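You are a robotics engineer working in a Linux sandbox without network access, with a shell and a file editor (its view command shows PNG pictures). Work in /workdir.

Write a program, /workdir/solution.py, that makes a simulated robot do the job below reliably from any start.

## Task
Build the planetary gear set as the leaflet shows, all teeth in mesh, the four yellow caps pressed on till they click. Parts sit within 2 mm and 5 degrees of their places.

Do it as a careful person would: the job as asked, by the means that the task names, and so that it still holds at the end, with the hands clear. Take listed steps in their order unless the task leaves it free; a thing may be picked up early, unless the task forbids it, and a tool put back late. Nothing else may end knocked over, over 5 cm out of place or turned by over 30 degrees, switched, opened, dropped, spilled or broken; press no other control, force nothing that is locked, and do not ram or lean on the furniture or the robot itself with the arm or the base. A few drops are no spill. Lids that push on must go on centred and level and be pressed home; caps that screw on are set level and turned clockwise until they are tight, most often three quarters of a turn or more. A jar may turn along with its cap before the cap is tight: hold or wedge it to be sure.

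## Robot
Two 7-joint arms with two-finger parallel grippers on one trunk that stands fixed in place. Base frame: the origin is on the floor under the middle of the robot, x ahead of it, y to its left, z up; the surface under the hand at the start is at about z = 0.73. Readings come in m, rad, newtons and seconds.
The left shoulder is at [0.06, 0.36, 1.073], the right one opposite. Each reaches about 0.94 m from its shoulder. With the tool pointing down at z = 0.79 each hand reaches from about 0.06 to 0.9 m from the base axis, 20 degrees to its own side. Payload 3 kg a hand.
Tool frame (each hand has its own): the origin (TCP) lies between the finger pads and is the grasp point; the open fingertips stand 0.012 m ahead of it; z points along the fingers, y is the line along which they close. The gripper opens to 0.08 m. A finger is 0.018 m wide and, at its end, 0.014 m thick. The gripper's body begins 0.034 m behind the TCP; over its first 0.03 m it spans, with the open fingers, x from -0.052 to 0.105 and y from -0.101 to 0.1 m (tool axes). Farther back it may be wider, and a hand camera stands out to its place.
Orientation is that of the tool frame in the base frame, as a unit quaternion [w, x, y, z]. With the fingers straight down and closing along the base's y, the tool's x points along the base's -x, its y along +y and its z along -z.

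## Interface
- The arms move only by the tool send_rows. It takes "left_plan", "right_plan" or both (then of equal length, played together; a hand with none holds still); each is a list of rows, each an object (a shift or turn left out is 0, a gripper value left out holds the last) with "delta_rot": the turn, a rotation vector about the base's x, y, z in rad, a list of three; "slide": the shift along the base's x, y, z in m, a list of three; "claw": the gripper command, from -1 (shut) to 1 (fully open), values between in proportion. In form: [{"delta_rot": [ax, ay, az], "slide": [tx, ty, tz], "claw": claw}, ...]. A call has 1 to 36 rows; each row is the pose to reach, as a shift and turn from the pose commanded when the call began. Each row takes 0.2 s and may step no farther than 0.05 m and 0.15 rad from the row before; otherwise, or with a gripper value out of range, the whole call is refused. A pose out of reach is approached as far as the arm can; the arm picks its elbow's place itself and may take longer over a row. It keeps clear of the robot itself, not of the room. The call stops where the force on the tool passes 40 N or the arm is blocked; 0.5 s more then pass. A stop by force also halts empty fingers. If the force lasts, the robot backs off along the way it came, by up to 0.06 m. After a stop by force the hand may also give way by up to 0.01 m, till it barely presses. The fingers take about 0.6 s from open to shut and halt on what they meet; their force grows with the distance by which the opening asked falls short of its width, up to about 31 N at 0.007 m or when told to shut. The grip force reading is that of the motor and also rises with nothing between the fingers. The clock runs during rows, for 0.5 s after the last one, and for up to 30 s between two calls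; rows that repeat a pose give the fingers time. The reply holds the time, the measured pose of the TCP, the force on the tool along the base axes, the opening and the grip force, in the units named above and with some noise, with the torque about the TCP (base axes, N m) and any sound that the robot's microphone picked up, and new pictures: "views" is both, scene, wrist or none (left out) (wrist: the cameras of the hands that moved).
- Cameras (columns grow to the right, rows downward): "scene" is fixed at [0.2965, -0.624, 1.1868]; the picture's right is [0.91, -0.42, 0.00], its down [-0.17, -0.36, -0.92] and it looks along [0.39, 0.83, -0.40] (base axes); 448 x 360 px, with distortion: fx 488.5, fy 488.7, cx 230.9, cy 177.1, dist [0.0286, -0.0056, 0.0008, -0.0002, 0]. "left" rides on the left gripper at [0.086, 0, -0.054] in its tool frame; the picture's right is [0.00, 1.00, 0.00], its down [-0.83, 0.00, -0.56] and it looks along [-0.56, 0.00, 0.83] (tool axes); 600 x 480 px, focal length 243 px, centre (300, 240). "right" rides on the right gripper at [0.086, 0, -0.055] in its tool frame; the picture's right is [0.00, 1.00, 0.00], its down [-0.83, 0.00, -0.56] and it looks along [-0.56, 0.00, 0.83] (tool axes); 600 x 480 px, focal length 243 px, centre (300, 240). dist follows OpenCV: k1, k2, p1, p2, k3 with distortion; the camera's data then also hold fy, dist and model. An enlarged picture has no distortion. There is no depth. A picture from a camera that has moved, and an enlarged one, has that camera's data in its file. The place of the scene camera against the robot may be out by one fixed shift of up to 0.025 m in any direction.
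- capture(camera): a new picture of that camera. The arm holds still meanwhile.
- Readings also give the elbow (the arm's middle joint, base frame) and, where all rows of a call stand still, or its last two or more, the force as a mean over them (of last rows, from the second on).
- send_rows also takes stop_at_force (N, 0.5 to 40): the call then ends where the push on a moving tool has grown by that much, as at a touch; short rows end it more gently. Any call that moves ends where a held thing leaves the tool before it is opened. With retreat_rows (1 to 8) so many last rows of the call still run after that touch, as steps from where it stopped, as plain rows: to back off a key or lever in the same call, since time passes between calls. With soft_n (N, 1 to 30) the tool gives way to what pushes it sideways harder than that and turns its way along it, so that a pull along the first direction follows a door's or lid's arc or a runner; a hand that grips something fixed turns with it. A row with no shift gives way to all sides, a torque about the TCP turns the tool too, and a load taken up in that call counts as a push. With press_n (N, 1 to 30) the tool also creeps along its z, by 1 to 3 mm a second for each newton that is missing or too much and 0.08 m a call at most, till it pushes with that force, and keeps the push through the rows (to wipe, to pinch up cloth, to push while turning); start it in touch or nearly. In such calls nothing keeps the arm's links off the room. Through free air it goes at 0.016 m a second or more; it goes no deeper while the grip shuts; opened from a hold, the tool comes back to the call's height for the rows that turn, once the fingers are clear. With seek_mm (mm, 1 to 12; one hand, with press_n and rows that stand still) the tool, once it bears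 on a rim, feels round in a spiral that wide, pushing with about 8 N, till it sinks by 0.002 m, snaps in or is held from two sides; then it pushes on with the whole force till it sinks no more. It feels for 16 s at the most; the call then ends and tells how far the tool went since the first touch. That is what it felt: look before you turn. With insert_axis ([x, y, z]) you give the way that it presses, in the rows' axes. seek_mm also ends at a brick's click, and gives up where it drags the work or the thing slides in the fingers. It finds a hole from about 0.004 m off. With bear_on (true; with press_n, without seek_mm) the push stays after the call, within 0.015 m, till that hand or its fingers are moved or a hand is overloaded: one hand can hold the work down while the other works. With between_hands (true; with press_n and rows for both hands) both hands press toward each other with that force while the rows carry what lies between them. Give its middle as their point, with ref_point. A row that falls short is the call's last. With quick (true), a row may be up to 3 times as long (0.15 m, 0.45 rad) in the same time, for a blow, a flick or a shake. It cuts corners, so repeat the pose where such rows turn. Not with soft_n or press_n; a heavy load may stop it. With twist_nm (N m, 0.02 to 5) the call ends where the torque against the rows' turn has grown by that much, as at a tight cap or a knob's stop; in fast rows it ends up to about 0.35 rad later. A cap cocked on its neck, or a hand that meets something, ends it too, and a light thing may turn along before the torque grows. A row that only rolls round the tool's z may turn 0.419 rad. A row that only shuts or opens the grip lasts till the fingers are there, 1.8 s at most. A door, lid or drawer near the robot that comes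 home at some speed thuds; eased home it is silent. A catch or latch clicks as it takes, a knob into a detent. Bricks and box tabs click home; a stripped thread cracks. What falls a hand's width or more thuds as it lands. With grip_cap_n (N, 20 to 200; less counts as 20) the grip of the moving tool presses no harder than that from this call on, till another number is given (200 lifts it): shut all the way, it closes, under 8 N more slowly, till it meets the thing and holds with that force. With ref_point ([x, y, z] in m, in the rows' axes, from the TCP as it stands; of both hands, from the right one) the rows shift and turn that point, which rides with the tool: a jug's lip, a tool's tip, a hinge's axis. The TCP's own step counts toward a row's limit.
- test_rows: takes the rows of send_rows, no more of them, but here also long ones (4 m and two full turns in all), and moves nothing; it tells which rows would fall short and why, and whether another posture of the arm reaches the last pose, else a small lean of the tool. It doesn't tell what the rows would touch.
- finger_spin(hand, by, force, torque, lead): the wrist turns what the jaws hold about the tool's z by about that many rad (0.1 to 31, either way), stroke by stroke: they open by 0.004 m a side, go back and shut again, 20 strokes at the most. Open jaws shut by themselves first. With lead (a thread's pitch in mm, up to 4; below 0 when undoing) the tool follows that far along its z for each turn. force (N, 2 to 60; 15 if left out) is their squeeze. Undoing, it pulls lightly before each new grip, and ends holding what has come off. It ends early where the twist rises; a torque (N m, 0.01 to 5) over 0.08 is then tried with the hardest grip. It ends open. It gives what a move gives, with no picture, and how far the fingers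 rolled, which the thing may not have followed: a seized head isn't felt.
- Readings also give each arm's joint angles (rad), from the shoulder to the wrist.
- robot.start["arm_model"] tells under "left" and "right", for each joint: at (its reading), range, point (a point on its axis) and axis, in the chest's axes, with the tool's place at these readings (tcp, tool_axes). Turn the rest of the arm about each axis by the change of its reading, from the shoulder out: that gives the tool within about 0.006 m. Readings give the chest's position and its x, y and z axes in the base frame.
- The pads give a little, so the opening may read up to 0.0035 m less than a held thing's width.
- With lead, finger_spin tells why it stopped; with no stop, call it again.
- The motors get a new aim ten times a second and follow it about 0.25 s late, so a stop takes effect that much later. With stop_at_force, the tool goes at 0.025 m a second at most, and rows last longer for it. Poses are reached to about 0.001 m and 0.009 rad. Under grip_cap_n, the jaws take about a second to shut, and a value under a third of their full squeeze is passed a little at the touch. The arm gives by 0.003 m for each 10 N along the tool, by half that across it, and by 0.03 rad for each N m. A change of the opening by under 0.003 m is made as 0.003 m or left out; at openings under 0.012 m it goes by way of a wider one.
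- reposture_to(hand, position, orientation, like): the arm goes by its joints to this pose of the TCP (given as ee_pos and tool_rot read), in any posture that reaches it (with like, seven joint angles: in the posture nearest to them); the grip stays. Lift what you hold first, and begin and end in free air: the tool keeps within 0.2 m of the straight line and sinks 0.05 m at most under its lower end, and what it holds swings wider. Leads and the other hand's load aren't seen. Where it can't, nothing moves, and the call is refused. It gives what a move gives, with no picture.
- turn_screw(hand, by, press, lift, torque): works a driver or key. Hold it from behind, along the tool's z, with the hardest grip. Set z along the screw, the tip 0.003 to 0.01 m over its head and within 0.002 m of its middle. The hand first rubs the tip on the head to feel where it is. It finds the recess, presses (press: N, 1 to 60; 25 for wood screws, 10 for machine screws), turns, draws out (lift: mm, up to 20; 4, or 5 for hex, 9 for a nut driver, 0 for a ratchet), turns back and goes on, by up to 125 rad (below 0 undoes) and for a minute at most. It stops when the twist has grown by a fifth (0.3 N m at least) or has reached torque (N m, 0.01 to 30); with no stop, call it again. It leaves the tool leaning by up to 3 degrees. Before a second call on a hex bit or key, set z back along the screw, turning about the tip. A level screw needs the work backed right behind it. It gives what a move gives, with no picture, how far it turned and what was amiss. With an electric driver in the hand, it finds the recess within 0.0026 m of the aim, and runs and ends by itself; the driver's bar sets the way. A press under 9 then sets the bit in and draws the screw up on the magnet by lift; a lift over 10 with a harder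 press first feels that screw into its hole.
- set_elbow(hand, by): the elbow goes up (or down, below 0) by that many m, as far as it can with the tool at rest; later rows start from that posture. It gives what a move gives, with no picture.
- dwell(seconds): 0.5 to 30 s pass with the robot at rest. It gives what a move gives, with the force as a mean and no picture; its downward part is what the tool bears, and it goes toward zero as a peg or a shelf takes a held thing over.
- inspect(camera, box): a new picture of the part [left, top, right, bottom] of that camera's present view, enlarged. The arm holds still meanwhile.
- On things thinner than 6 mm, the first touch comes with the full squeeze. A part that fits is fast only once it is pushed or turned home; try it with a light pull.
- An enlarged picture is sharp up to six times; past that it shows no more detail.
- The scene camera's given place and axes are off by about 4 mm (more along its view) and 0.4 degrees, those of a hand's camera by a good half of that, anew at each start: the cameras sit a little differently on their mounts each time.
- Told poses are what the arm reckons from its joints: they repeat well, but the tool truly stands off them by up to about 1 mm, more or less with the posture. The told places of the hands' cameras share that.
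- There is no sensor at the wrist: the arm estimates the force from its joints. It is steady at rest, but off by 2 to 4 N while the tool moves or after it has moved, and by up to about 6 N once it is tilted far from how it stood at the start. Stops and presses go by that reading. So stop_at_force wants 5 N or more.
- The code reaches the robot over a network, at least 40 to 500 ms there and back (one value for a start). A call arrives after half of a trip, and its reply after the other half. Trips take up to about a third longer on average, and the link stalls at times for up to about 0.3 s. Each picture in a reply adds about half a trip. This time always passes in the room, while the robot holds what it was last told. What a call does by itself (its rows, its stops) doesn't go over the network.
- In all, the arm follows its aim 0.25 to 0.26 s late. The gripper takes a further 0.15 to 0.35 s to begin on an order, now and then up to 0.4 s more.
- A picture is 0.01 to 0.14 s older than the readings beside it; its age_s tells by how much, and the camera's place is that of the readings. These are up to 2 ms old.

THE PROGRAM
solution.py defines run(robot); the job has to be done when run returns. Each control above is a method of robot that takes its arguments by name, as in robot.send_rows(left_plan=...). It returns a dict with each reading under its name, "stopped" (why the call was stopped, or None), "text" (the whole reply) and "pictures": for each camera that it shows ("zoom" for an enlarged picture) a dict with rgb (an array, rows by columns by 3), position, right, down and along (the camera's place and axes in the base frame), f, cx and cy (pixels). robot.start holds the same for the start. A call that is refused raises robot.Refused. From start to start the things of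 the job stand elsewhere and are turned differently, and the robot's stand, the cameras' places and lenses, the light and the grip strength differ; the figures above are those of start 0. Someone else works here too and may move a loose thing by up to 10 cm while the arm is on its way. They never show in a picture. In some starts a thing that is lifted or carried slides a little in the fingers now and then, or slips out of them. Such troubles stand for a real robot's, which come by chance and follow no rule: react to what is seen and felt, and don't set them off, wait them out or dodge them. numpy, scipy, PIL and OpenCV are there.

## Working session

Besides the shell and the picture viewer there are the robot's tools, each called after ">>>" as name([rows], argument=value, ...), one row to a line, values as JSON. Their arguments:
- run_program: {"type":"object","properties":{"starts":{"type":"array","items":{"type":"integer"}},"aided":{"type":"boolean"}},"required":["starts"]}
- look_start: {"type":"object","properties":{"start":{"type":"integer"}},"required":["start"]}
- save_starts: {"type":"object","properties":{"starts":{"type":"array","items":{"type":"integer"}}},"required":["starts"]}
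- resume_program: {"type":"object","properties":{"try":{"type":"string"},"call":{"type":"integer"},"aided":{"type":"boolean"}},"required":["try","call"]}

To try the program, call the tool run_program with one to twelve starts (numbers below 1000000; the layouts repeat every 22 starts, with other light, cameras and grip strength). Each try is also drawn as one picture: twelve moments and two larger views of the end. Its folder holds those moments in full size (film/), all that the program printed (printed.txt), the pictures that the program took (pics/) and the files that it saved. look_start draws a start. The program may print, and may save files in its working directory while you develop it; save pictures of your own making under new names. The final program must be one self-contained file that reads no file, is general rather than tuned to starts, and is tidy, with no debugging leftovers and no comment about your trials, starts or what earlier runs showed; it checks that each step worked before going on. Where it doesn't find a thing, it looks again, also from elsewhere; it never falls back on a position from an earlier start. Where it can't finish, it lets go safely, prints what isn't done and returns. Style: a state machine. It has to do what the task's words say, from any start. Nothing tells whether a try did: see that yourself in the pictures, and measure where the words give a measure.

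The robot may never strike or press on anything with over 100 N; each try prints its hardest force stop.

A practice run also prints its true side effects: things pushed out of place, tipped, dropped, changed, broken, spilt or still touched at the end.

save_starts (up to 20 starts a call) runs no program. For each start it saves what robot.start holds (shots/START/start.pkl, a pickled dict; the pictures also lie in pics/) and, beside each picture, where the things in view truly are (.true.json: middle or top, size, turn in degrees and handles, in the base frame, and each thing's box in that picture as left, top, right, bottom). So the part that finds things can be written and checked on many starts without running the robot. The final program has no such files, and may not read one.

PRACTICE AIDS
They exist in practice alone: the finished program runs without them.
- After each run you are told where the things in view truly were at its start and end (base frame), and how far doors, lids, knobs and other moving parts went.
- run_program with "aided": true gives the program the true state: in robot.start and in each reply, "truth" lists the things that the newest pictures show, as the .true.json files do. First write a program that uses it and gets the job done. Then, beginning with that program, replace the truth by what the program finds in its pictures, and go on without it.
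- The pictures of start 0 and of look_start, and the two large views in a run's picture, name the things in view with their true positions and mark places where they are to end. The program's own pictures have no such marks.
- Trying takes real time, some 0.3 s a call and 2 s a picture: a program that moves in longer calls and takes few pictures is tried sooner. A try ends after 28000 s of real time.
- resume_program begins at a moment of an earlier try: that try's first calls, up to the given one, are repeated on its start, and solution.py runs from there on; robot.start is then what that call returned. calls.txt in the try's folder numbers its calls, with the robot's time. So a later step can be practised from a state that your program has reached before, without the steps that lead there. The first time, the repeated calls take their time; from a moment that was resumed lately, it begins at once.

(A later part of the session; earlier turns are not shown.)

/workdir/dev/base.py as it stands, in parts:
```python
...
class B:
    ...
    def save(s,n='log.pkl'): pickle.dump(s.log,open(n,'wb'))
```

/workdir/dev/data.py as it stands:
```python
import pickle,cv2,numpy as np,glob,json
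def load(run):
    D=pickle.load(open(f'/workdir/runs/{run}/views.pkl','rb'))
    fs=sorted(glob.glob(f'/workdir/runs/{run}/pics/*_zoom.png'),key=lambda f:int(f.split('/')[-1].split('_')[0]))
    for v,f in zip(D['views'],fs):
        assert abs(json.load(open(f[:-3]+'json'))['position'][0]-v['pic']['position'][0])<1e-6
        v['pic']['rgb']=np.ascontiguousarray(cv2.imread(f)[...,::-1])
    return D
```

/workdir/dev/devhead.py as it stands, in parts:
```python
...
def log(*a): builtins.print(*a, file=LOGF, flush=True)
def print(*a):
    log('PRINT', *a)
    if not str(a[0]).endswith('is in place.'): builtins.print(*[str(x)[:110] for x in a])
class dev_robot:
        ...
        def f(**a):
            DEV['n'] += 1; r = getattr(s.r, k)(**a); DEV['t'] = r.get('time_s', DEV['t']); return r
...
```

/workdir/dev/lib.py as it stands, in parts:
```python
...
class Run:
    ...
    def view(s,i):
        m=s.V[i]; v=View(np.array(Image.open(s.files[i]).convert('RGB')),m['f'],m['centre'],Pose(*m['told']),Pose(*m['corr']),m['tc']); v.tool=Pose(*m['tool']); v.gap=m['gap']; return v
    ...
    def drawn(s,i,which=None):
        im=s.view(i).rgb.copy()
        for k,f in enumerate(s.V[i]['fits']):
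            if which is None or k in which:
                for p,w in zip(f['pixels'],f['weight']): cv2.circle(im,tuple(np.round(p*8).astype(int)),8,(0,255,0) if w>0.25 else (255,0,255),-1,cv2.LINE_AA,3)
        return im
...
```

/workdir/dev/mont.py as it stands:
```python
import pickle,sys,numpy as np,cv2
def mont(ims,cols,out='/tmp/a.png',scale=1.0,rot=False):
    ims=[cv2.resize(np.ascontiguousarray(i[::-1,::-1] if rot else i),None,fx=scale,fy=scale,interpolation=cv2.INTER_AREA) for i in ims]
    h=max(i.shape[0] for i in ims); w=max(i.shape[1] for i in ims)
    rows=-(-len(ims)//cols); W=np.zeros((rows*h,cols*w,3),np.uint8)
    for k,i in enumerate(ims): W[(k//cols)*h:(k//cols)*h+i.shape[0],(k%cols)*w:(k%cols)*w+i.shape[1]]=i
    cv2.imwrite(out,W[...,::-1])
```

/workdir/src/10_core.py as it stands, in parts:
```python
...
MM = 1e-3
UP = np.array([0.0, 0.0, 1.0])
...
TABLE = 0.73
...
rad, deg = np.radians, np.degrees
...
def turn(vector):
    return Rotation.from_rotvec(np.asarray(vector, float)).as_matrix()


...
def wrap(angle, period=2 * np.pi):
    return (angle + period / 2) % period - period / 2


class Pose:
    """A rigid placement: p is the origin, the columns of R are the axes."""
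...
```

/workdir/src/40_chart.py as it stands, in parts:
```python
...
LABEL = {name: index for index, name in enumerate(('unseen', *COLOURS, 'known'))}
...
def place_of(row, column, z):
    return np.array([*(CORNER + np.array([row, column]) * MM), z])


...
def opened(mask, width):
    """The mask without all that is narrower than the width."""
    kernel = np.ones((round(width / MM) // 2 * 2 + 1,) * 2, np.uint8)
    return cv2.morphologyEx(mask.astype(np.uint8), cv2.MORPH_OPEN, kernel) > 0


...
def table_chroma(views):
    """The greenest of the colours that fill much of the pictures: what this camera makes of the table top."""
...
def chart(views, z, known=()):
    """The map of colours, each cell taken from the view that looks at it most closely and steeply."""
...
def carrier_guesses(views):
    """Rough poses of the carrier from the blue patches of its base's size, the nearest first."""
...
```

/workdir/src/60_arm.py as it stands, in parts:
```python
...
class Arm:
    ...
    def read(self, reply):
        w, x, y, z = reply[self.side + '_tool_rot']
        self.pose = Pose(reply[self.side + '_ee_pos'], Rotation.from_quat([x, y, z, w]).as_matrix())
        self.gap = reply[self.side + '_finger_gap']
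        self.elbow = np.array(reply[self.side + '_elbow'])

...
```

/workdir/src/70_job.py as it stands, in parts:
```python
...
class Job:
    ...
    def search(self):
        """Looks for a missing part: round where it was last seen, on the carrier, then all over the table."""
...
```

>>> run_program(starts=[56,57,58,59,60,61,62,63,64,65,32,34])

```text
start 56: the program ran to its end; ended at 683 s after 466 calls; force stops 0; side effects: none; picture: runs/029_start56/film.png
truly, at the start (base frame, m): planet carrier middle [0.62, 0.085, 0.77], turned -90.0 degrees; thrust ring middle [0.588, 0.242, 0.749], turned -87.0 degrees; sun gear middle [0.659, 0.197, 0.751], turned 42.0 degrees; ring gear middle [0.542, 0.363, 0.754], turned 61.0 degrees; carrier plate middle [0.681, 0.385, 0.746], turned -62.0 degrees; pilot bearing middle [0.542, 0.199, 0.741], turned 106.0 degrees; flanged bush middle [0.846, -0.194, 0.739], turned -113.0 degrees; planet gear middle [0.723, -0.205, 0.746], turned -24.0 degrees; flanged bush middle [0.652, -0.062, 0.748], turned 87.0 degrees; planet gear middle [0.779, -0.11, 0.746], turned 5.0 degrees; flanged bush middle [0.562, -0.094, 0.748], turned -160.0 degrees; planet gear middle [0.605, -0.274, 0.746], turned -159.0 degrees; flanged bush middle [0.739, -0.28, 0.748], turned 52.0 degrees; planet gear middle [0.791, -0.192, 0.742], turned -58.0 degrees; retaining cap middle [0.66, -0.175, 0.745], turned 153.0 degrees; retaining cap middle [0.638, -0.23, 0.745], turned -5.0 degrees
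truly, at the end (base frame, m): planet carrier middle [0.62, 0.085, 0.77], turned -90.0 degrees; thrust ring middle [0.62, 0.085, 0.764], turned -105.0 degrees; sun gear middle [0.62, 0.085, 0.781], turned 87.0 degrees; ring gear middle [0.62, 0.086, 0.777], turned 26.0 degrees; carrier plate middle [0.62, 0.085, 0.788], turned -90.0 degrees; pilot bearing middle [0.62, 0.085, 0.802], turned 154.0 degrees; flanged bush middle [0.59, 0.085, 0.771], turned -129.0 degrees; planet gear middle [0.65, 0.085, 0.773], turned -32.0 degrees; flanged bush middle [0.65, 0.085, 0.771], turned 104.0 degrees; planet gear middle [0.62, 0.055, 0.773], turned 56.0 degrees; flanged bush middle [0.62, 0.115, 0.771], turned 159.0 degrees; planet gear middle [0.62, 0.115, 0.773], turned -74.0 degrees; flanged bush middle [0.62, 0.055, 0.771], turned 118.0 degrees; planet gear middle [0.59, 0.085, 0.773], turned -60.0 degrees; retaining cap middle [0.65, 0.085, 0.792], turned -47.0 degrees; retaining cap middle [0.59, 0.085, 0.792], turned -12.0 degrees
The gear set is built.

start 57: the program ran to its end; ended at 881 s after 519 calls; force stops 0; side effects: none; picture: runs/029_start57/film.png
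truly, at the start (base frame, m): planet carrier middle [0.744, -0.027, 0.77], turned -110.0 degrees; thrust ring middle [0.642, 0.146, 0.749], turned -88.0 degrees; sun gear middle [0.597, 0.204, 0.754], turned -147.0 degrees; ring gear middle [0.58, 0.295, 0.753], turned -180.0 degrees; carrier plate middle [0.789, 0.172, 0.746], turned -1.0 degrees; pilot bearing middle [0.685, 0.108, 0.742], turned 179.0 degrees; flanged bush middle [0.575, -0.165, 0.743], turned -162.0 degrees; planet gear middle [0.819, -0.415, 0.743], turned -53.0 degrees; flanged bush middle [0.81, -0.219, 0.748], turned 19.0 degrees; planet gear middle [0.732, -0.174, 0.746], turned 15.0 degrees; flanged bush middle [0.596, -0.254, 0.748], turned 138.0 degrees; planet gear middle [0.587, -0.373, 0.746], turned -175.0 degrees; flanged bush middle [0.678, -0.294, 0.748], turned 148.0 degrees; planet gear middle [0.727, -0.398, 0.746], turned -12.0 degrees; retaining cap middle [0.77, -0.443, 0.736], turned -58.0 degrees; retaining cap middle [0.795, -0.277, 0.745], turned 86.0 degrees
truly, at the end (base frame, m): planet carrier middle [0.744, -0.027, 0.77], turned -110.0 degrees; thrust ring middle [0.744, -0.027, 0.764], turned -129.0 degrees; sun gear middle [0.744, -0.027, 0.781], turned 161.0 degrees; ring gear middle [0.744, -0.026, 0.777], turned -159.0 degrees; carrier plate middle [0.744, -0.027, 0.788], turned -20.0 degrees; pilot bearing middle [0.744, -0.027, 0.802], turned -120.0 degrees; flanged bush middle [0.716, -0.017, 0.771], turned -160.0 degrees; planet gear middle [0.716, -0.017, 0.773], turned -60.0 degrees; flanged bush middle [0.734, -0.055, 0.771], turned 79.0 degrees; planet gear middle [0.754, 0.002, 0.773], turned 81.0 degrees; flanged bush middle [0.754, 0.002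, 0.771], turned -142.0 degrees; planet gear middle [0.734, -0.055, 0.773], turned -123.0 degrees; flanged bush middle [0.772, -0.037, 0.771], turned -140.0 degrees; planet gear middle [0.772, -0.037, 0.773], turned -6.0 degrees; retaining cap middle [0.716, -0.017, 0.792], turned -3.0 degrees; retaining cap middle [0.772, -0.037, 0.792], turned 64.0 degrees
Trouble: stopped in row 6 (right hand): the held thing left the tool; the commanded pose is now the measured one
The gear set is built.

start 58: the program ran to its end; ended at 845 s after 466 calls; force stops 0; side effects: none; picture: runs/029_start58/film.png
truly, at the start (base frame, m): planet carrier middle [0.589, 0.033, 0.77], turned 88.0 degrees; thrust ring middle [0.59, 0.19, 0.749], turned -90.0 degrees; sun gear middle [0.581, 0.441, 0.75], turned 149.0 degrees; ring gear middle [0.703, 0.279, 0.754], turned -87.0 degrees; carrier plate middle [0.756, 0.156, 0.746], turned 114.0 degrees; pilot bearing middle [0.537, 0.206, 0.743], turned -138.0 degrees; flanged bush middle [0.595, -0.199, 0.748], turned -59.0 degrees; planet gear middle [0.533, -0.29, 0.743], turned -139.0 degrees; flanged bush middle [0.63, -0.365, 0.739], turned 7.0 degrees; planet gear middle [0.538, -0.087, 0.743], turned -69.0 degrees; flanged bush middle [0.659, -0.193, 0.748], turned -117.0 degrees; planet gear middle [0.785, -0.296, 0.744], turned 171.0 degrees; flanged bush middle [0.725, -0.268, 0.748], turned -172.0 degrees; planet gear middle [0.66, -0.319, 0.746], turned -90.0 degrees; retaining cap middle [0.753, -0.369, 0.736], turned -35.0 degrees; retaining cap middle [0.621, -0.282, 0.745], turned 94.0 degrees
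truly, at the end (base frame, m): planet carrier middle [0.589, 0.033, 0.77], turned 88.0 degrees; thrust ring middle [0.589, 0.033, 0.764], turned -129.0 degrees; sun gear middle [0.589, 0.033, 0.781], turned 19.0 degrees; ring gear middle [0.589, 0.034, 0.777], turned -114.0 degrees; carrier plate middle [0.589, 0.033, 0.788], turned 88.0 degrees; pilot bearing middle [0.589, 0.033, 0.802], turned 171.0 degrees; flanged bush middle [0.588, 0.003, 0.771], turned 1.0 degrees; planet gear middle [0.589, 0.003, 0.773], turned -74.0 degrees; planet gear middle [0.59, 0.063, 0.773], turned 53.0 degrees; flanged bush middle [0.59, 0.063, 0.771], turned -56.0 degrees; planet gear middle [0.559, 0.034, 0.773], turned 168.0 degrees; flanged bush middle [0.619, 0.033, 0.771], turned -158.0 degrees; planet gear middle [0.619, 0.033, 0.773], turned -86.0 degrees; retaining cap middle [0.559, 0.034, 0.792], turned 54.0 degrees; retaining cap middle [0.619, 0.032, 0.792], turned 86.0 degrees; retaining cap middle [0.588, 0.003, 0.792], turned -48.0 degrees
The gear set is built.

start 59: the program ran to its end; ended at 728 s after 522 calls; force stops 0; side effects: none; picture: runs/029_start59/film.png
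truly, at the start (base frame, m): planet carrier middle [0.653, 0.057, 0.77], turned 86.0 degrees; thrust ring middle [0.59, 0.24, 0.749], turned -90.0 degrees; sun gear middle [0.528, 0.346, 0.751], turned 63.0 degrees; ring gear middle [0.726, 0.406, 0.754], turned 150.0 degrees; carrier plate middle [0.69, 0.247, 0.746], turned -80.0 degrees; pilot bearing middle [0.557, 0.418, 0.744], turned 30.0 degrees; flanged bush middle [0.571, -0.082, 0.748], turned 126.0 degrees; planet gear middle [0.532, -0.194, 0.743], turned -129.0 degrees; flanged bush middle [0.546, -0.131, 0.748], turned -128.0 degrees; planet gear middle [0.774, -0.057, 0.746], turned 80.0 degrees; flanged bush middle [0.615, -0.183, 0.748], turned -178.0 degrees; planet gear middle [0.726, -0.197, 0.746], turned 167.0 degrees; flanged bush middle [0.691, -0.318, 0.739], turned -30.0 degrees; planet gear middle [0.713, -0.124, 0.746], turned 135.0 degrees; retaining cap middle [0.667, -0.161, 0.745], turned 119.0 degrees; retaining cap middle [0.558, -0.317, 0.736], turned 12.0 degrees
truly, at the end (base frame, m): planet carrier middle [0.653, 0.057, 0.77], turned 86.0 degrees; thrust ring middle [0.653, 0.057, 0.764], turned -134.0 degrees; sun gear middle [0.653, 0.057, 0.781], turned 22.0 degrees; ring gear middle [0.654, 0.058, 0.777], turned 101.0 degrees; carrier plate middle [0.653, 0.057, 0.788], turned -94.0 degrees; pilot bearing middle [0.653, 0.057, 0.802], turned -20.0 degrees; flanged bush middle [0.655, 0.087, 0.771], turned 88.0 degrees; planet gear middle [0.623, 0.06, 0.773], turned 27.0 degrees; flanged bush middle [0.651, 0.027, 0.771], turned -85.0 degrees; planet gear middle [0.651, 0.028, 0.773], turned 147.0 degrees; flanged bush middle [0.683, 0.055, 0.771], turned -179.0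 degrees; planet gear middle [0.683, 0.055, 0.773], turned 162.0 degrees; planet gear middle [0.655, 0.087, 0.773], turned -165.0 degrees; retaining cap middle [0.683, 0.055, 0.792], turned 90.0 degrees; retaining cap middle [0.623, 0.059, 0.792], turned 97.0 degrees; retaining cap middle [0.651, 0.027, 0.792], turned 87.0 degrees
The gear set is built.

start 60: the program ran to its end; ended at 734 s after 484 calls; force stops 0; side effects: none; picture: runs/029_start60/film.png
truly, at the start (base frame, m): planet carrier middle [0.609, 0.011, 0.77], turned 88.0 degrees; thrust ring middle [0.59, 0.195, 0.749], turned -92.0 degrees; sun gear middle [0.55, 0.418, 0.754], turned -112.0 degrees; ring gear middle [0.716, 0.391, 0.754], turned 21.0 degrees; carrier plate middle [0.729, 0.187, 0.746], turned 50.0 degrees; pilot bearing middle [0.536, 0.334, 0.741], turned 120.0 degrees; flanged bush middle [0.544, -0.118, 0.748], turned -169.0 degrees; planet gear middle [0.622, -0.223, 0.746], turned -56.0 degrees; flanged bush middle [0.679, -0.276, 0.748], turned -23.0 degrees; planet gear middle [0.682, -0.198, 0.746], turned -157.0 degrees; flanged bush middle [0.53, -0.229, 0.739], turned -81.0 degrees; planet gear middle [0.784, -0.195, 0.745], turned -98.0 degrees; flanged bush middle [0.707, -0.351, 0.748], turned -17.0 degrees; planet gear middle [0.768, -0.353, 0.746], turned 67.0 degrees; retaining cap middle [0.548, -0.159, 0.745], turned -71.0 degrees; retaining cap middle [0.546, -0.368, 0.736], turned -144.0 degrees
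truly, at the end (base frame, m): planet carrier middle [0.609, 0.011, 0.77], turned 88.0 degrees; thrust ring middle [0.609, 0.011, 0.764], turned -119.0 degrees; sun gear middle [0.609, 0.011, 0.781], turned -159.0 degrees; ring gear middle [0.61, 0.012, 0.777], turned -35.0 degrees; carrier plate middle [0.609, 0.011, 0.788], turned -2.0 degrees; pilot bearing middle [0.609, 0.011, 0.802], turned 83.0 degrees; flanged bush middle [0.608, -0.018, 0.771], turned -122.0 degrees; planet gear middle [0.639, 0.011, 0.773], turned -38.0 degrees; flanged bush middle [0.639, 0.01, 0.771], turned -17.0 degrees; planet gear middle [0.61, 0.041, 0.773], turned -80.0 degrees; flanged bush middle [0.579, 0.012, 0.771], turned -49.0 degrees; planet gear middle [0.579, 0.013, 0.773], turned 33.0 degrees; flanged bush middle [0.61, 0.041, 0.771], turned 64.0 degrees; planet gear middle [0.608, -0.018, 0.773], turned 154.0 degrees; retaining cap middle [0.608, -0.019, 0.792], turned -6.0 degrees; retaining cap middle [0.579, 0.012, 0.792], turned -59.0 degrees
The gear set is built.

start 61: the program ran to its end; ended at 818 s after 578 calls; force stops 0; side effects: none; picture: runs/029_start61/film.png
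truly, at the start (base frame, m): planet carrier middle [0.67, 0.085, 0.77], turned -90.0 degrees; thrust ring middle [0.64, 0.24, 0.749], turned -90.0 degrees; sun gear middle [0.653, 0.376, 0.754], turned -175.0 degrees; ring gear middle [0.831, 0.444, 0.751], turned -84.0 degrees; carrier plate middle [0.791, 0.218, 0.746], turned 2.0 degrees; pilot bearing middle [0.802, 0.312, 0.744], turned 12.0 degrees; flanged bush middle [0.622, -0.328, 0.738], turned 4.0 degrees; planet gear middle [0.74, -0.029, 0.744], turned -116.0 degrees; flanged bush middle [0.779, -0.233, 0.748], turned -81.0 degrees; planet gear middle [0.741, -0.148, 0.746], turned 100.0 degrees; flanged bush middle [0.697, -0.193, 0.748], turned -96.0 degrees; planet gear middle [0.838, -0.194, 0.743], turned 67.0 degrees; flanged bush middle [0.595, -0.081, 0.748], turned 107.0 degrees; planet gear middle [0.601, -0.165, 0.746], turned 177.0 degrees; retaining cap middle [0.805, -0.277, 0.745], turned 30.0 degrees; retaining cap middle [0.801, -0.007, 0.736], turned -180.0 degrees
truly, at the end (base frame, m): planet carrier middle [0.67, 0.085, 0.77], turned -90.0 degrees; thrust ring middle [0.67, 0.085, 0.764], turned -128.0 degrees; sun gear middle [0.67, 0.085, 0.781], turned 137.0 degrees; ring gear middle [0.669, 0.084, 0.777], turned -123.0 degrees; carrier plate middle [0.67, 0.085, 0.788], turned 0.0 degrees; pilot bearing middle [0.67, 0.085, 0.802], turned -22.0 degrees; planet gear middle [0.67, 0.055, 0.773], turned -106.0 degrees; flanged bush middle [0.7, 0.085, 0.771], turned -79.0 degrees; planet gear middle [0.7, 0.085, 0.773], turned 86.0 degrees; flanged bush middle [0.67, 0.115, 0.771], turned -37.0 degrees; planet gear middle [0.64, 0.085, 0.773], turned 89.0 degrees; flanged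 bush middle [0.67, 0.055, 0.771], turned 156.0 degrees; planet gear middle [0.67, 0.115, 0.773], turned -105.0 degrees; retaining cap middle [0.7, 0.085, 0.792], turned 29.0 degrees; retaining cap middle [0.64, 0.085, 0.792], turned -35.0 degrees; retaining cap middle [0.67, 0.115, 0.792], turned 143.0 degrees
Trouble: the planet gear has left the fingers
The gear set is built.

start 62: the program ran to its end; ended at 852 s after 521 calls; force stops 0; side effects: none; picture: runs/029_start62/film.png
truly, at the start (base frame, m): planet carrier middle [0.62, 0.185, 0.77], turned -90.0 degrees; thrust ring middle [0.59, 0.34, 0.749], turned -90.0 degrees; sun gear middle [0.528, 0.324, 0.751], turned 143.0 degrees; ring gear middle [0.788, 0.483, 0.753], turned -124.0 degrees; carrier plate middle [0.726, 0.33, 0.746], turned -33.0 degrees; pilot bearing middle [0.572, 0.547, 0.744], turned 85.0 degrees; flanged bush middle [0.629, -0.038, 0.748], turned 77.0 degrees; planet gear middle [0.548, -0.076, 0.746], turned 178.0 degrees; flanged bush middle [0.69, -0.229, 0.738], turned -177.0 degrees; planet gear middle [0.786, 0.047, 0.743], turned -138.0 degrees; flanged bush middle [0.791, -0.122, 0.743], turned -149.0 degrees; planet gear middle [0.687, -0.098, 0.746], turned -70.0 degrees; flanged bush middle [0.63, -0.127, 0.748], turned -179.0 degrees; planet gear middle [0.534, -0.138, 0.743], turned 15.0 degrees; retaining cap middle [0.673, 0.079, 0.736], turned -176.0 degrees; retaining cap middle [0.648, -0.17, 0.745], turned 57.0 degrees
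truly, at the end (base frame, m): planet carrier middle [0.62, 0.185, 0.77], turned -90.0 degrees; thrust ring middle [0.62, 0.185, 0.764], turned -129.0 degrees; sun gear middle [0.62, 0.185, 0.781], turned 110.0 degrees; ring gear middle [0.62, 0.184, 0.777], turned -163.0 degrees; carrier plate middle [0.62, 0.185, 0.788], turned -90.0 degrees; pilot bearing middle [0.62, 0.185, 0.802], turned 26.0 degrees; flanged bush middle [0.65, 0.185, 0.771], turned 93.0 degrees; planet gear middle [0.62, 0.155, 0.773], turned 131.0 degrees; flanged bush middle [0.59, 0.185, 0.771], turned 68.0 degrees; planet gear middle [0.62, 0.215, 0.773], turned -151.0 degrees; flanged bush middle [0.62, 0.215, 0.771], turned 166.0 degrees; planet gear middle [0.65, 0.185, 0.773], turned -36.0 degrees; flanged bush middle [0.62, 0.155, 0.771], turned 147.0 degrees; planet gear middle [0.59, 0.185, 0.773], turned 15.0 degrees; retaining cap middle [0.62, 0.215, 0.792], turned -6.0 degrees; retaining cap middle [0.65, 0.185, 0.792], turned 110.0 degrees
The gear set is built.

start 63: the program ran to its end; ended at 833 s after 561 calls; force stops 0; side effects: none; picture: runs/029_start63/film.png
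truly, at the start (base frame, m): planet carrier middle [0.67, 0.212, 0.77], turned -175.0 degrees; thrust ring middle [0.59, 0.34, 0.749], turned -90.0 degrees; sun gear middle [0.79, 0.518, 0.751], turned -41.0 degrees; ring gear middle [0.678, 0.526, 0.754], turned -95.0 degrees; carrier plate middle [0.719, 0.387, 0.746], turned -40.0 degrees; pilot bearing middle [0.55, 0.499, 0.744], turned -29.0 degrees; flanged bush middle [0.626, -0.221, 0.743], turned -60.0 degrees; planet gear middle [0.524, -0.1, 0.742], turned 111.0 degrees; flanged bush middle [0.619, 0.019, 0.748], turned 50.0 degrees; planet gear middle [0.755, -0.19, 0.746], turned -98.0 degrees; flanged bush middle [0.766, -0.09, 0.748], turned 127.0 degrees; planet gear middle [0.706, 0.014, 0.746], turned -111.0 degrees; flanged bush middle [0.631, -0.092, 0.748], turned 93.0 degrees; planet gear middle [0.586, -0.093, 0.746], turned -94.0 degrees; retaining cap middle [0.788, -0.024, 0.736], turned -113.0 degrees; retaining cap middle [0.544, -0.147, 0.745], turned 0.0 degrees
truly, at the end (base frame, m): planet carrier middle [0.67, 0.212, 0.77], turned -175.0 degrees; thrust ring middle [0.67, 0.212, 0.764], turned -125.0 degrees; sun gear middle [0.67, 0.212, 0.781], turned -88.0 degrees; ring gear middle [0.671, 0.211, 0.777], turned -58.0 degrees; carrier plate middle [0.67, 0.212, 0.788], turned -85.0 degrees; pilot bearing middle [0.67, 0.212, 0.802], turned -83.0 degrees; planet gear middle [0.64, 0.209, 0.773], turned 103.0 degrees; flanged bush middle [0.667, 0.242, 0.771], turned 13.0 degrees; planet gear middle [0.673, 0.183, 0.773], turned -92.0 degrees; flanged bush middle [0.673, 0.183, 0.771], turned 176.0 degrees; planet gear middle [0.7, 0.215, 0.773], turned -108.0 degrees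; flanged bush middle [0.7, 0.215, 0.771], turned 127.0 degrees; planet gear middle [0.667, 0.242, 0.773], turned -121.0 degrees; retaining cap middle [0.64, 0.209, 0.792], turned -113.0 degrees; retaining cap middle [0.7, 0.215, 0.792], turned 74.0 degrees; retaining cap middle [0.667, 0.242, 0.792], turned 116.0 degrees
Trouble: the carrier was not found
Trouble: stopped in row 1 (left hand): the held thing left the tool; the commanded pose is now the measured one
Trouble: the cap has left the fingers
The gear set is built.

start 64: the program ran to its end; ended at 813 s after 543 calls; force stops 0; side effects: none; picture: runs/029_start64/film.png
truly, at the start (base frame, m): planet carrier middle [0.601, 0.136, 0.77], turned -172.0 degrees; thrust ring middle [0.59, 0.29, 0.749], turned -90.0 degrees; sun gear middle [0.523, 0.303, 0.75], turned 140.0 degrees; ring gear middle [0.787, 0.498, 0.751], turned 75.0 degrees; carrier plate middle [0.728, 0.343, 0.746], turned 85.0 degrees; pilot bearing middle [0.556, 0.412, 0.744], turned -62.0 degrees; flanged bush middle [0.765, -0.1, 0.748], turned 165.0 degrees; planet gear middle [0.703, -0.244, 0.746], turned 127.0 degrees; flanged bush middle [0.726, -0.097, 0.748], turned -124.0 degrees; planet gear middle [0.612, -0.015, 0.746], turned 145.0 degrees; flanged bush middle [0.775, -0.029, 0.748], turned 153.0 degrees; planet gear middle [0.53, -0.109, 0.742], turned -33.0 degrees; flanged bush middle [0.617, -0.175, 0.748], turned 100.0 degrees; planet gear middle [0.622, -0.265, 0.742], turned -90.0 degrees; retaining cap middle [0.63, -0.21, 0.745], turned -122.0 degrees; retaining cap middle [0.696, 0.03, 0.736], turned 45.0 degrees
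truly, at the end (base frame, m): planet carrier middle [0.601, 0.136, 0.77], turned -172.0 degrees; thrust ring middle [0.601, 0.136, 0.764], turned -120.0 degrees; sun gear middle [0.601, 0.136, 0.781], turned 100.0 degrees; ring gear middle [0.601, 0.137, 0.777], turned 31.0 degrees; carrier plate middle [0.601, 0.136, 0.788], turned 8.0 degrees; pilot bearing middle [0.601, 0.136, 0.802], turned -100.0 degrees; flanged bush middle [0.597, 0.166, 0.771], turned -130.0 degrees; planet gear middle [0.631, 0.14, 0.773], turned 146.0 degrees; flanged bush middle [0.605, 0.107, 0.771], turned -57.0 degrees; planet gear middle [0.605, 0.107, 0.773], turned 83.0 degrees; flanged bush middle [0.571, 0.132, 0.771], turned 146.0 degrees; planet gear middle [0.571, 0.132, 0.773], turned -35.0 degrees; flanged bush middle [0.631, 0.14, 0.771], turned 134.0 degrees; planet gear middle [0.597, 0.166, 0.773], turned -73.0 degrees; retaining cap middle [0.605, 0.107, 0.792], turned -57.0 degrees; retaining cap middle [0.597, 0.166, 0.792], turned 54.0 degrees
Trouble: stopped in row 3 (right hand): the held thing left the tool; the commanded pose is now the measured one
The gear set is built.

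start 65: the program ran to its end; ended at 812 s after 532 calls; force stops 0; side effects: none; picture: runs/029_start65/film.png
truly, at the start (base frame, m): planet carrier middle [0.577, 0.177, 0.77], turned -179.0 degrees; thrust ring middle [0.589, 0.312, 0.749], turned -94.0 degrees; sun gear middle [0.527, 0.319, 0.751], turned -168.0 degrees; ring gear middle [0.794, 0.496, 0.752], turned -71.0 degrees; carrier plate middle [0.701, 0.299, 0.746], turned 91.0 degrees; pilot bearing middle [0.592, 0.407, 0.744], turned 35.0 degrees; flanged bush middle [0.513, -0.186, 0.738], turned 80.0 degrees; planet gear middle [0.581, 0.072, 0.742], turned 178.0 degrees; flanged bush middle [0.747, -0.055, 0.748], turned 26.0 degrees; planet gear middle [0.584, -0.214, 0.744], turned -178.0 degrees; flanged bush middle [0.616, -0.129, 0.748], turned -7.0 degrees; planet gear middle [0.789, 0.098, 0.737], turned -101.0 degrees; flanged bush middle [0.692, -0.066, 0.748], turned -1.0 degrees; planet gear middle [0.523, -0.06, 0.743], turned 35.0 degrees; retaining cap middle [0.79, -0.146, 0.736], turned -120.0 degrees; retaining cap middle [0.663, 0.046, 0.745], turned 66.0 degrees
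truly, at the end (base frame, m): planet carrier middle [0.577, 0.177, 0.77], turned -179.0 degrees; thrust ring middle [0.577, 0.177, 0.764], turned -154.0 degrees; sun gear middle [0.577, 0.177, 0.781], turned 155.0 degrees; ring gear middle [0.577, 0.178, 0.777], turned -120.0 degrees; carrier plate middle [0.577, 0.177, 0.788], turned 91.0 degrees; pilot bearing middle [0.577, 0.177, 0.802], turned -11.0 degrees; planet gear middle [0.578, 0.148, 0.773], turned 161.0 degrees; flanged bush middle [0.577, 0.147, 0.771], turned -20.0 degrees; planet gear middle [0.547, 0.177, 0.773], turned 93.0 degrees; flanged bush middle [0.576, 0.207, 0.771], turned -38.0 degrees; planet gear middle [0.607, 0.178, 0.773], turned -84.0 degrees; flanged bush middle [0.607, 0.178, 0.771], turned 20.0 degrees; planet gear middle [0.577, 0.207, 0.773], turned -48.0 degrees; retaining cap middle [0.576, 0.207, 0.792], turned 153.0 degrees; retaining cap middle [0.577, 0.147, 0.792], turned 10.0 degrees; retaining cap middle [0.607, 0.178, 0.792], turned -123.0 degrees
Trouble: stopped in row 5 (left hand): the held thing left the tool; the commanded pose is now the measured one
The gear set is built.

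start 32: the program ran to its end; ended at 887 s after 522 calls; force stops 0; side effects: none; picture: runs/029_start32/film.png
truly, at the start (base frame, m): planet carrier middle [0.668, 0.038, 0.77], turned 86.0 degrees; thrust ring middle [0.581, 0.202, 0.749], turned -88.0 degrees; sun gear middle [0.647, 0.246, 0.754], turned 18.0 degrees; ring gear middle [0.756, 0.361, 0.754], turned 14.0 degrees; carrier plate middle [0.536, 0.375, 0.746], turned -57.0 degrees; pilot bearing middle [0.526, 0.212, 0.742], turned -61.0 degrees; flanged bush middle [0.768, -0.249, 0.748], turned -88.0 degrees; planet gear middle [0.604, -0.15, 0.746], turned -130.0 degrees; flanged bush middle [0.757, -0.381, 0.738], turned -7.0 degrees; planet gear middle [0.589, -0.251, 0.746], turned -161.0 degrees; flanged bush middle [0.664, -0.274, 0.748], turned -114.0 degrees; planet gear middle [0.544, -0.134, 0.746], turned 33.0 degrees; flanged bush middle [0.527, -0.373, 0.738], turned -162.0 degrees; planet gear middle [0.656, -0.166, 0.746], turned 100.0 degrees; retaining cap middle [0.716, -0.184, 0.745], turned -75.0 degrees; retaining cap middle [0.739, -0.086, 0.745], turned 176.0 degrees
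truly, at the end (base frame, m): planet carrier middle [0.668, 0.038, 0.77], turned 86.0 degrees; thrust ring middle [0.668, 0.038, 0.764], turned -116.0 degrees; sun gear middle [0.668, 0.039, 0.781], turned -24.0 degrees; ring gear middle [0.668, 0.039, 0.777], turned -22.0 degrees; carrier plate middle [0.668, 0.038, 0.788], turned -95.0 degrees; pilot bearing middle [0.668, 0.038, 0.802], turned -111.0 degrees; flanged bush middle [0.698, 0.036, 0.771], turned -83.0 degrees; planet gear middle [0.666, 0.009, 0.773], turned -86.0 degrees; flanged bush middle [0.638, 0.041, 0.771], turned 87.0 degrees; planet gear middle [0.698, 0.036, 0.773], turned -149.0 degrees; flanged bush middle [0.67, 0.068, 0.771], turned -35.0 degrees; planet gear middle [0.638, 0.041, 0.773], turned 55.0 degrees; planet gear middle [0.67, 0.068, 0.773], turned 172.0 degrees; retaining cap middle [0.698, 0.036, 0.792], turned -94.0 degrees; retaining cap middle [0.67, 0.068, 0.792], turned -90.0 degrees; retaining cap middle [0.638, 0.04, 0.792], turned -125.0 degrees
The gear set is built.

start 34: the program ran to its end; ended at 839 s after 528 calls; force stops 0; side effects: none; picture: runs/029_start34/film.png
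truly, at the start (base frame, m): planet carrier middle [0.62, 0.085, 0.77], turned -90.0 degrees; thrust ring middle [0.588, 0.242, 0.749], turned -87.0 degrees; sun gear middle [0.659, 0.197, 0.751], turned 42.0 degrees; ring gear middle [0.542, 0.363, 0.754], turned 61.0 degrees; carrier plate middle [0.681, 0.385, 0.746], turned -62.0 degrees; pilot bearing middle [0.542, 0.2, 0.741], turned 106.0 degrees; flanged bush middle [0.846, -0.194, 0.739], turned -113.0 degrees; planet gear middle [0.723, -0.205, 0.746], turned -23.0 degrees; flanged bush middle [0.652, -0.062, 0.748], turned 87.0 degrees; planet gear middle [0.779, -0.11, 0.746], turned 5.0 degrees; flanged bush middle [0.562, -0.094, 0.748], turned -160.0 degrees; planet gear middle [0.605, -0.274, 0.746], turned -158.0 degrees; flanged bush middle [0.739, -0.28, 0.748], turned 52.0 degrees; planet gear middle [0.791, -0.191, 0.742], turned -58.0 degrees; retaining cap middle [0.66, -0.175, 0.745], turned 153.0 degrees; retaining cap middle [0.638, -0.23, 0.745], turned -4.0 degrees
truly, at the end (base frame, m): planet carrier middle [0.62, 0.085, 0.77], turned -90.0 degrees; thrust ring middle [0.62, 0.085, 0.764], turned -116.0 degrees; sun gear middle [0.62, 0.085, 0.781], turned 83.0 degrees; ring gear middle [0.62, 0.085, 0.777], turned 19.0 degrees; carrier plate middle [0.62, 0.085, 0.788], turned -90.0 degrees; pilot bearing middle [0.62, 0.085, 0.802], turned 124.0 degrees; flanged bush middle [0.59, 0.085, 0.771], turned -120.0 degrees; planet gear middle [0.65, 0.085, 0.773], turned -29.0 degrees; flanged bush middle [0.65, 0.085, 0.771], turned 110.0 degrees; planet gear middle [0.62, 0.115, 0.773], turned 86.0 degrees; flanged bush middle [0.62, 0.055, 0.771], turned -115.0 degrees; planet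 gear middle [0.62, 0.055, 0.773], turned -94.0 degrees; flanged bush middle [0.62, 0.115, 0.771], turned 133.0 degrees; planet gear middle [0.59, 0.085, 0.773], turned -57.0 degrees; retaining cap middle [0.62, 0.115, 0.792], turned -136.0 degrees; retaining cap middle [0.59, 0.085, 0.792], turned -14.0 degrees
Trouble: the fingers did not close on the carrier plate as planned
Trouble: stopped in row 6 (left hand): the held thing left the tool; the commanded pose is now the measured one
Trouble: stopped in row 9 (left hand): the held thing left the tool; the commanded pose is now the measured one
The gear set is built.
```

```bash
cd /workdir && for r in 025_start53 029_start57 029_start61 029_start63 029_start64 029_start65 029_start34; do echo "##### $r"; python3 - $r <<'E'
import sys,re
L=open('/workdir/runs/%s/log.txt'%sys.argv[1]).read().split('\n')
for i,l in enumerate(L):
    if l.startswith('PRINT Trouble'):
        j=max([k for k in range(i) if L[k].startswith('   plan')] or [i-6])
        for k in range(j,i+1):
            x=L[k]
            if x.startswith(' #') and k<i-2: continue
            print(re.sub(r' el -?\d+/-?\d+ j \S+| rt \d+',' ',x)[:135])
        print('  ->',[x.split()[1] for x in L[i:] if x.startswith('==')][:9])
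E
done
```

```text
##### 025_start53
   plan right cost 1.3 direct True tilt 0 pitch 0 held [-3.   0.  15.2] lean 0 roll 0 twist 0 gap 22.0
== take cap 2 call 407 t 581.1 
   v116 cap q 0.76 n 97 at [ 750.1 -149.   746.2] tilt 0.5 pregrasp shift [ 0.12 -0.89  0.3 ]
   v117 cap q 0.64 n 84 at [ 749.9 -148.6  766.7] tilt 0.7 held moved [-0.19  0.16  0.05] 0.5
== carry cap 2 call 414 t 587.8 
 #416 r t590 p [722.5 -74.2 794.3] e [  47.7 -142.8  -35.8] 62.1 F [-0.1, -1.5, -0.4] gap 0.0/20N   STOP row 5 (right hand): the held t
PRINT Trouble: stopped in row 5 (right hand): the held thing left the tool; the commanded pose is now the measured one
  -> ['recover', 'locate', 'search', 'choose', 'take', 'carry', 'line_up', 'insert', 'check']
##### 029_start57
   plan right cost 0.4 direct True tilt 0 pitch 0 held [ 0.   0.  17.6] lean -0 roll 0 twist 0 gap 19.4
== take bush 3 call 167 t 287.5 
   v49 bush q 0.76 n 227 at [ 809.7 -219.1  748.4] tilt 0.1 pregrasp shift [-0.14  0.46  0.39]
   v50 bush q 0.74 n 148 at [ 809.6 -220.4  768.4] tilt 0.5 held moved [ 0.35 -1.22  0.05] 0.6
== carry bush 3 call 174 t 297.0 
 #176 r t300 p [781.9 -79.8 822.7] e [  9.5 -44.4  -9.4] 3.6 F [0.4, -0.4, 0.1] gap 0.0/32N   STOP row 6 (right hand): the held thing l
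PRINT Trouble: stopped in row 6 (right hand): the held thing left the tool; the commanded pose is now the measured one
  -> ['recover', 'locate', 'search', 'choose', 'take', 'carry', 'line_up', 'insert', 'check']
##### 029_start61
   plan left cost 0.1 direct True tilt 1 pitch 0 held [ 0.   0.  13.5] lean -0 roll 0 twist 0 gap 38.2
== take planet gear 3 call 368 t 528.5 
   v104 planet gear q 0.66 n 233 at [450.9  41.  737.6] tilt 0.2 pregrasp shift [-0.07 -1.27 -0.32]
 #373 l t534 p [450.9  40.8 743.7] e [ 0.1  0.1 -0.1] 0.0 F [1.4, -0.6, 0.7] gap 29.9/29N    
 #374 l t535 p [450.7  40.8 764.3] e [-0.2  0.   0.6] 0.0 F [1.1, -0.1, -0.4] gap 0.0/20N   STOP row 3 (left hand): the held thing left
PRINT Trouble: the planet gear has left the fingers
  -> ['recover', 'locate', 'choose', 'take', 'carry', 'line_up', 'insert', 'check', 'choose']
##### 029_start63
 #16 r t21 p [656.5 175.5 909.8] e [-0.4 -0.6  0.6] 0.2 F [0.4, -2.9, 0.8] gap 80.0/0N    
   v4 carrier q 0.09 n 688 at [621.7 208.7 773.4] tilt 0.0 find carrier
PRINT Trouble: the carrier was not found
  -> ['recover', 'look_around', 'choose', 'take', 'carry', 'line_up', 'insert', 'check', 'choose']
   plan left cost 0.4 direct True tilt 0 pitch 0 held [ 0.  0. 15.] lean 0 roll -0 twist -0 gap 38.2
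== take planet gear 2 call 308 t 450.5 
   v90 planet gear q 0.59 n 236 at [705.7  14.5 746.4] tilt 0.3 pregrasp shift [-0.34  0.11 -0.02]
   v91 planet gear q 0.06 n 204 at [699.3  17.9 770.9] tilt 3.1 held moved [-3.95  4.89  4.37] 2.7
== set_down planet gear 2 call 315 t 457.3 
 #317 l t459 p [702.5  15.6 774.2] e [252.2 -89.7  14.6] 2.1 F [-1.8, 0.0, 3.0] gap 0.0/24N   STOP row 1 (left hand): the held thing le
PRINT Trouble: stopped in row 1 (left hand): the held thing left the tool; the commanded pose is now the measured one
  -> ['recover', 'locate', 'choose', 'take', 'carry', 'line_up', 'insert', 'check', 'choose']
   plan right cost 3.5 direct True tilt 0 pitch 10 held [ 0.99  0.   16.61] lean 10 roll -0 twist 0 gap 22.0
== take cap 1 call 471 t 700.4 
   v135 cap q 0.70 n 95 at [ 768.2 -148.1  745.3] tilt 0.6 pregrasp shift [ 0.49 -0.05  0.07]
 #476 r t706 p [ 767.1 -149.   755.2] e [ 0.2 -0.5 -0.1] 0.0 F [-0.2, -1.5, 0.3] gap 13.8/31N    
 #477 r t707 p [ 766.3 -148.9  774.7] e [-0.8  0.1 -0.5] 0.0 F [-3.1, -1.6, -0.8] gap 0.0/24N   STOP row 3 (right hand): the held thing
PRINT Trouble: the cap has left the fingers
  -> ['recover', 'locate', 'choose', 'take', 'carry', 'line_up', 'insert', 'check', 'choose']
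##### 029_start64
   plan right cost 1.7 direct True tilt 0 pitch 0 held [-3.   0.  15.2] lean -0 roll 0 twist 0 gap 22.0
== take cap 2 call 399 t 601.0 
   v118 cap q 0.74 n 97 at [ 769.2 -149.1  745.5] tilt 0.4 pregrasp shift [ 0.85 -0.6   0.26]
   v119 cap q 0.61 n 78 at [ 769.  -149.8  765.5] tilt 0.6 held moved [-0.11 -0.2   0.16] 0.7
== carry cap 2 call 406 t 607.9 
 #408 r t610 p [730.8 -74.4 788.5] e [ 103.  -215.8  -42.2] 3.9 F [0.7, 0.8, 0.8] gap 0.0/29N   STOP row 3 (right hand): the held thing
PRINT Trouble: stopped in row 3 (right hand): the held thing left the tool; the commanded pose is now the measured one
  -> ['recover', 'locate', 'search', 'choose', 'take', 'carry', 'line_up', 'insert', 'check']
##### 029_start65
   plan left cost 0.2 direct True tilt 0 pitch 0 held [-3.   0.  13.5] lean 0 roll -0 twist 20 gap 38.2
== take planet gear 0 call 272 t 411.1 
   v78 planet gear q 0.66 n 230 at [789.3  97.8 737.5] tilt 0.4 pregrasp shift [ 0.11  0.47 -0.24]
   v79 planet gear q 0.71 n 210 at [788.6  98.2 757.2] tilt 0.1 held moved [ 0.02  0.61 -0.14] 0.4
== carry planet gear 0 call 279 t 418.4 
 #281 l t421 p [680.5 145.2 805.4] e [ 76.2 -32.8 -23. ] 0.6 F [1.4, -0.9, -0.6] gap 0.0/22N   STOP row 5 (left hand): the held thing l
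PRINT Trouble: stopped in row 5 (left hand): the held thing left the tool; the commanded pose is now the measured one
  -> ['recover', 'locate', 'search', 'choose', 'take', 'carry', 'line_up', 'insert', 'check']
##### 029_start34
   plan left cost 0.7 direct True tilt 1 pitch 0 held [ 0.   0.  19.4] lean 0 roll 1 twist -20 gap 40.0
== take carrier plate None call 348 t 554.6 
   v101 carrier plate q 0.63 n 409 at [681.2 385.4 746.4] tilt 0.1 pregrasp shift [-0.52 -0.27 -0.33]
 #352 l t559 p [680.7 385.4 758.1] e [-0.4  0.1 -0.2] 0.3 F [-0.2, -0.3, -0.8] gap 39.6/0N  stop_at_force  
 #353 l t561 p [680.6 385.5 758.2] e [-0.1  0.1  0.1] 0.0 F [-0.2, -0.3, -0.9] gap 0.0/30N    
PRINT Trouble: the fingers did not close on the carrier plate as planned
  -> ['recover', 'locate', 'search', 'choose', 'take', 'carry', 'recover', 'locate', 'search']
   plan left cost 0.8 direct True tilt 0 pitch 0 held [ 0.   0.  19.4] lean 0 roll -0 twist 69 gap 40.0
== take carrier plate None call 366 t 582.5 
   v105 carrier plate q 0.62 n 409 at [630.  406.7 746.3] tilt 0.1 pregrasp shift [ 0.51  0.02 -0.11]
   v106 carrier plate q 0.57 n 300 at [630.6 407.4 765.9] tilt 0.0 held moved [0.37 0.09 0.54] 0.1
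== carry carrier plate None call 373 t 589.8 
 #375 l t592 p [626.1 302.1 797.4] e [  6.7 215.6 -37.4] 80.1 F [0.7, -0.4, -0.3] gap 0.0/30N   STOP row 6 (left hand): the held thing 
PRINT Trouble: stopped in row 6 (left hand): the held thing left the tool; the commanded pose is now the measured one
  -> ['recover', 'locate', 'search', 'choose', 'take', 'carry', 'line_up', 'insert', 'check']
   plan left cost 0.7 direct True tilt 26 pitch 5 held [ 0.44  0.   12.98] lean -21 roll 4 twist -76 gap 38.9
== take pilot bearing None call 493 t 776.4 
   v140 pilot bearing q 0.72 n 257 at [541.5 200.2 742. ] tilt 25.9 pregrasp shift [-0.59  0.    0.24]
   v141 pilot bearing q 0.68 n 238 at [541.8 200.3 761.7] tilt 25.8 held moved [-0.13 -0.91  0.42] 0.2
== carry pilot bearing None call 500 t 783.6 
 #502 l t786 p [579.7 141.6 824.8] e [-37.7  54.5  -3.8] 29.0 F [0.6, -0.9, -1.4] gap 0.0/30N   STOP row 9 (left hand): the held thing 
PRINT Trouble: stopped in row 9 (left hand): the held thing left the tool; the commanded pose is now the measured one
  -> ['recover', 'locate', 'choose', 'take', 'carry', 'line_up', 'insert', 'check', 'choose']
```

```bash
cd /workdir/dev && sed -n 1,40p ../runs/029_start63/log.txt | cut -c1-140 | grep -v "^ #" ; cat > t27.py <<'E'
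from lib import *
R=Run('029_start63')
ims=[]
for idx in ([0,1,2,3],[5,6,7,8]):
    V=[R.view(i) for i in idx]
    for v in V: v.rgb=v.rgb[:300]
    for pair in (V[:2],V[2:]):
        tc=table_chroma(pair); print(tc)
        for v in pair: v.table_chroma=tc
    print([(g.p*1e3,deg(g.yaw)) for g in carrier_guesses(V)])
    L=chart(V,TABLE+12*MM)
    pal=np.array([[0,0,0],[60,140,60],[180,140,80],[200,180,0],[255,255,0],[200,100,0],[255,0,0],[128,128,128],[0,0,255],[255,0,255],[255,255,255]],np.uint8)
    ims.append(pal[L[400:750,850:1250]][::-1,::-1])
top=np.hstack(ims+[cv2.resize(R.drawn(4),(438,350))])
bot=np.hstack([R.view(1).rgb[:300],R.view(3).rgb[:300]]); bot=np.pad(bot,((0,0),(0,top.shape[1]-bot.shape[1]),(0,0)))
Image.fromarray(np.vstack([top,bot])).save('o1.png')
E
python3 t27.py
```

```text
== look_around None None call 0 t 0 rt 0
   v4 carrier q 0.09 n 688 at [621.7 208.7 773.4] tilt 0.0 find carrier
PRINT Trouble: the carrier was not found
== recover None None call 17 t 21.1 rt 25
== look_around None None call 19 t 28.0 rt 31
   v9 carrier q 0.64 n 575 at [669.8 208.8 773.1] tilt 0.0 find carrier
   calibrated right [669.9  211.28 730.  ] -174.5095492963878 [-2.14 -1.66  2.92] [-0.14  0.02 -0.02] 0.5698223666361141
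[-0.1  -0.08]
[-0.16 -0.09]
[(array([625. , 206.5, 730. ]), np.float64(-89.99999999999999))]
[-0.1  -0.08]
[-0.16 -0.09]
[(array([669.41, 211.44, 730.  ]), np.float64(-84.5596694946289))]
```

View /workdir/dev/o1.png

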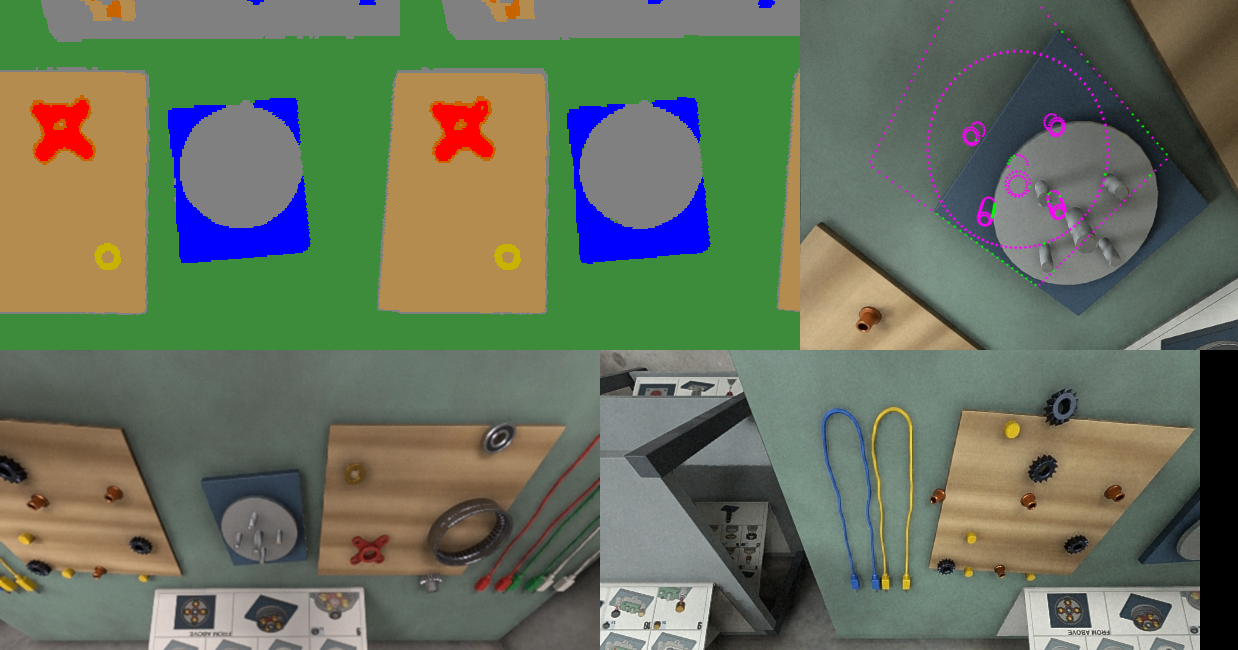

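```bash
cd /workdir/dev && cat > t28.py <<'E'
from lib import *
import re,os
old=carrier_guesses
def new(views):
    blue = opened(chart(views, TABLE + 12 * MM) == LABEL['blue'], 7 * MM)
    cells, found = np.argwhere(blue), []
    for gap in (15, 50, 90):
        groups = cv2.connectedComponents(cv2.dilate(blue.astype(np.uint8), np.ones((gap, gap), np.uint8)))[1][blue]
        for group in np.unique(groups):
            (row, column), sides, angle = cv2.minAreaRect(cells[groups == group])
            if 60 < min(sides) and 110 < max(sides) < 220:
                pose = Pose(place_of(row, column, TABLE), turn(UP * rad(angle)))
                found.append((pose.p[0] + np.abs(np.sort(sides) - [132, 152]).sum() * MM, pose, sides))
    found.sort(key=lambda f:f[0])
    return found
n=0
for d in sorted(glob.glob('/workdir/runs/0*_start*')):
    name=d.split('/')[-1]
    if int(name[:3])<13 or not os.path.exists(d+'/log.txt'): continue
    m=re.search(r'calibrated right \[([^\]]+)\] (\S+)',open(d+'/log.txt').read())
    if not m: continue
    p=np.array(m[1].split(),float); yaw=float(m[2])
    R=Run(name); V=[R.view(i) for i in range(4)]
    for v in V: v.rgb=v.rgb[:300]
    for pair in (V[:2],V[2:]):
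        tc=table_chroma(pair)
        for v in pair: v.table_chroma=tc
    o=old(V); f=new(V); n+=1
    e=lambda g:(round(np.linalg.norm(g.p*1e3-p)),round(abs(wrap(deg(g.yaw)-yaw,90))))
    eo=e(o[0]) if o else (999,0); en=e(f[0][1]) if f else (999,0)
    if max(eo)>7 or max(en)>7: print(name,'old',eo,len(o),'new',en,len(f),f and np.round(f[0][2]))
print(n)
E
python3 t28.py
```

```text
029_start63 old (45, 5) 1 new (1, 0) 3 [157. 131.]
79
```

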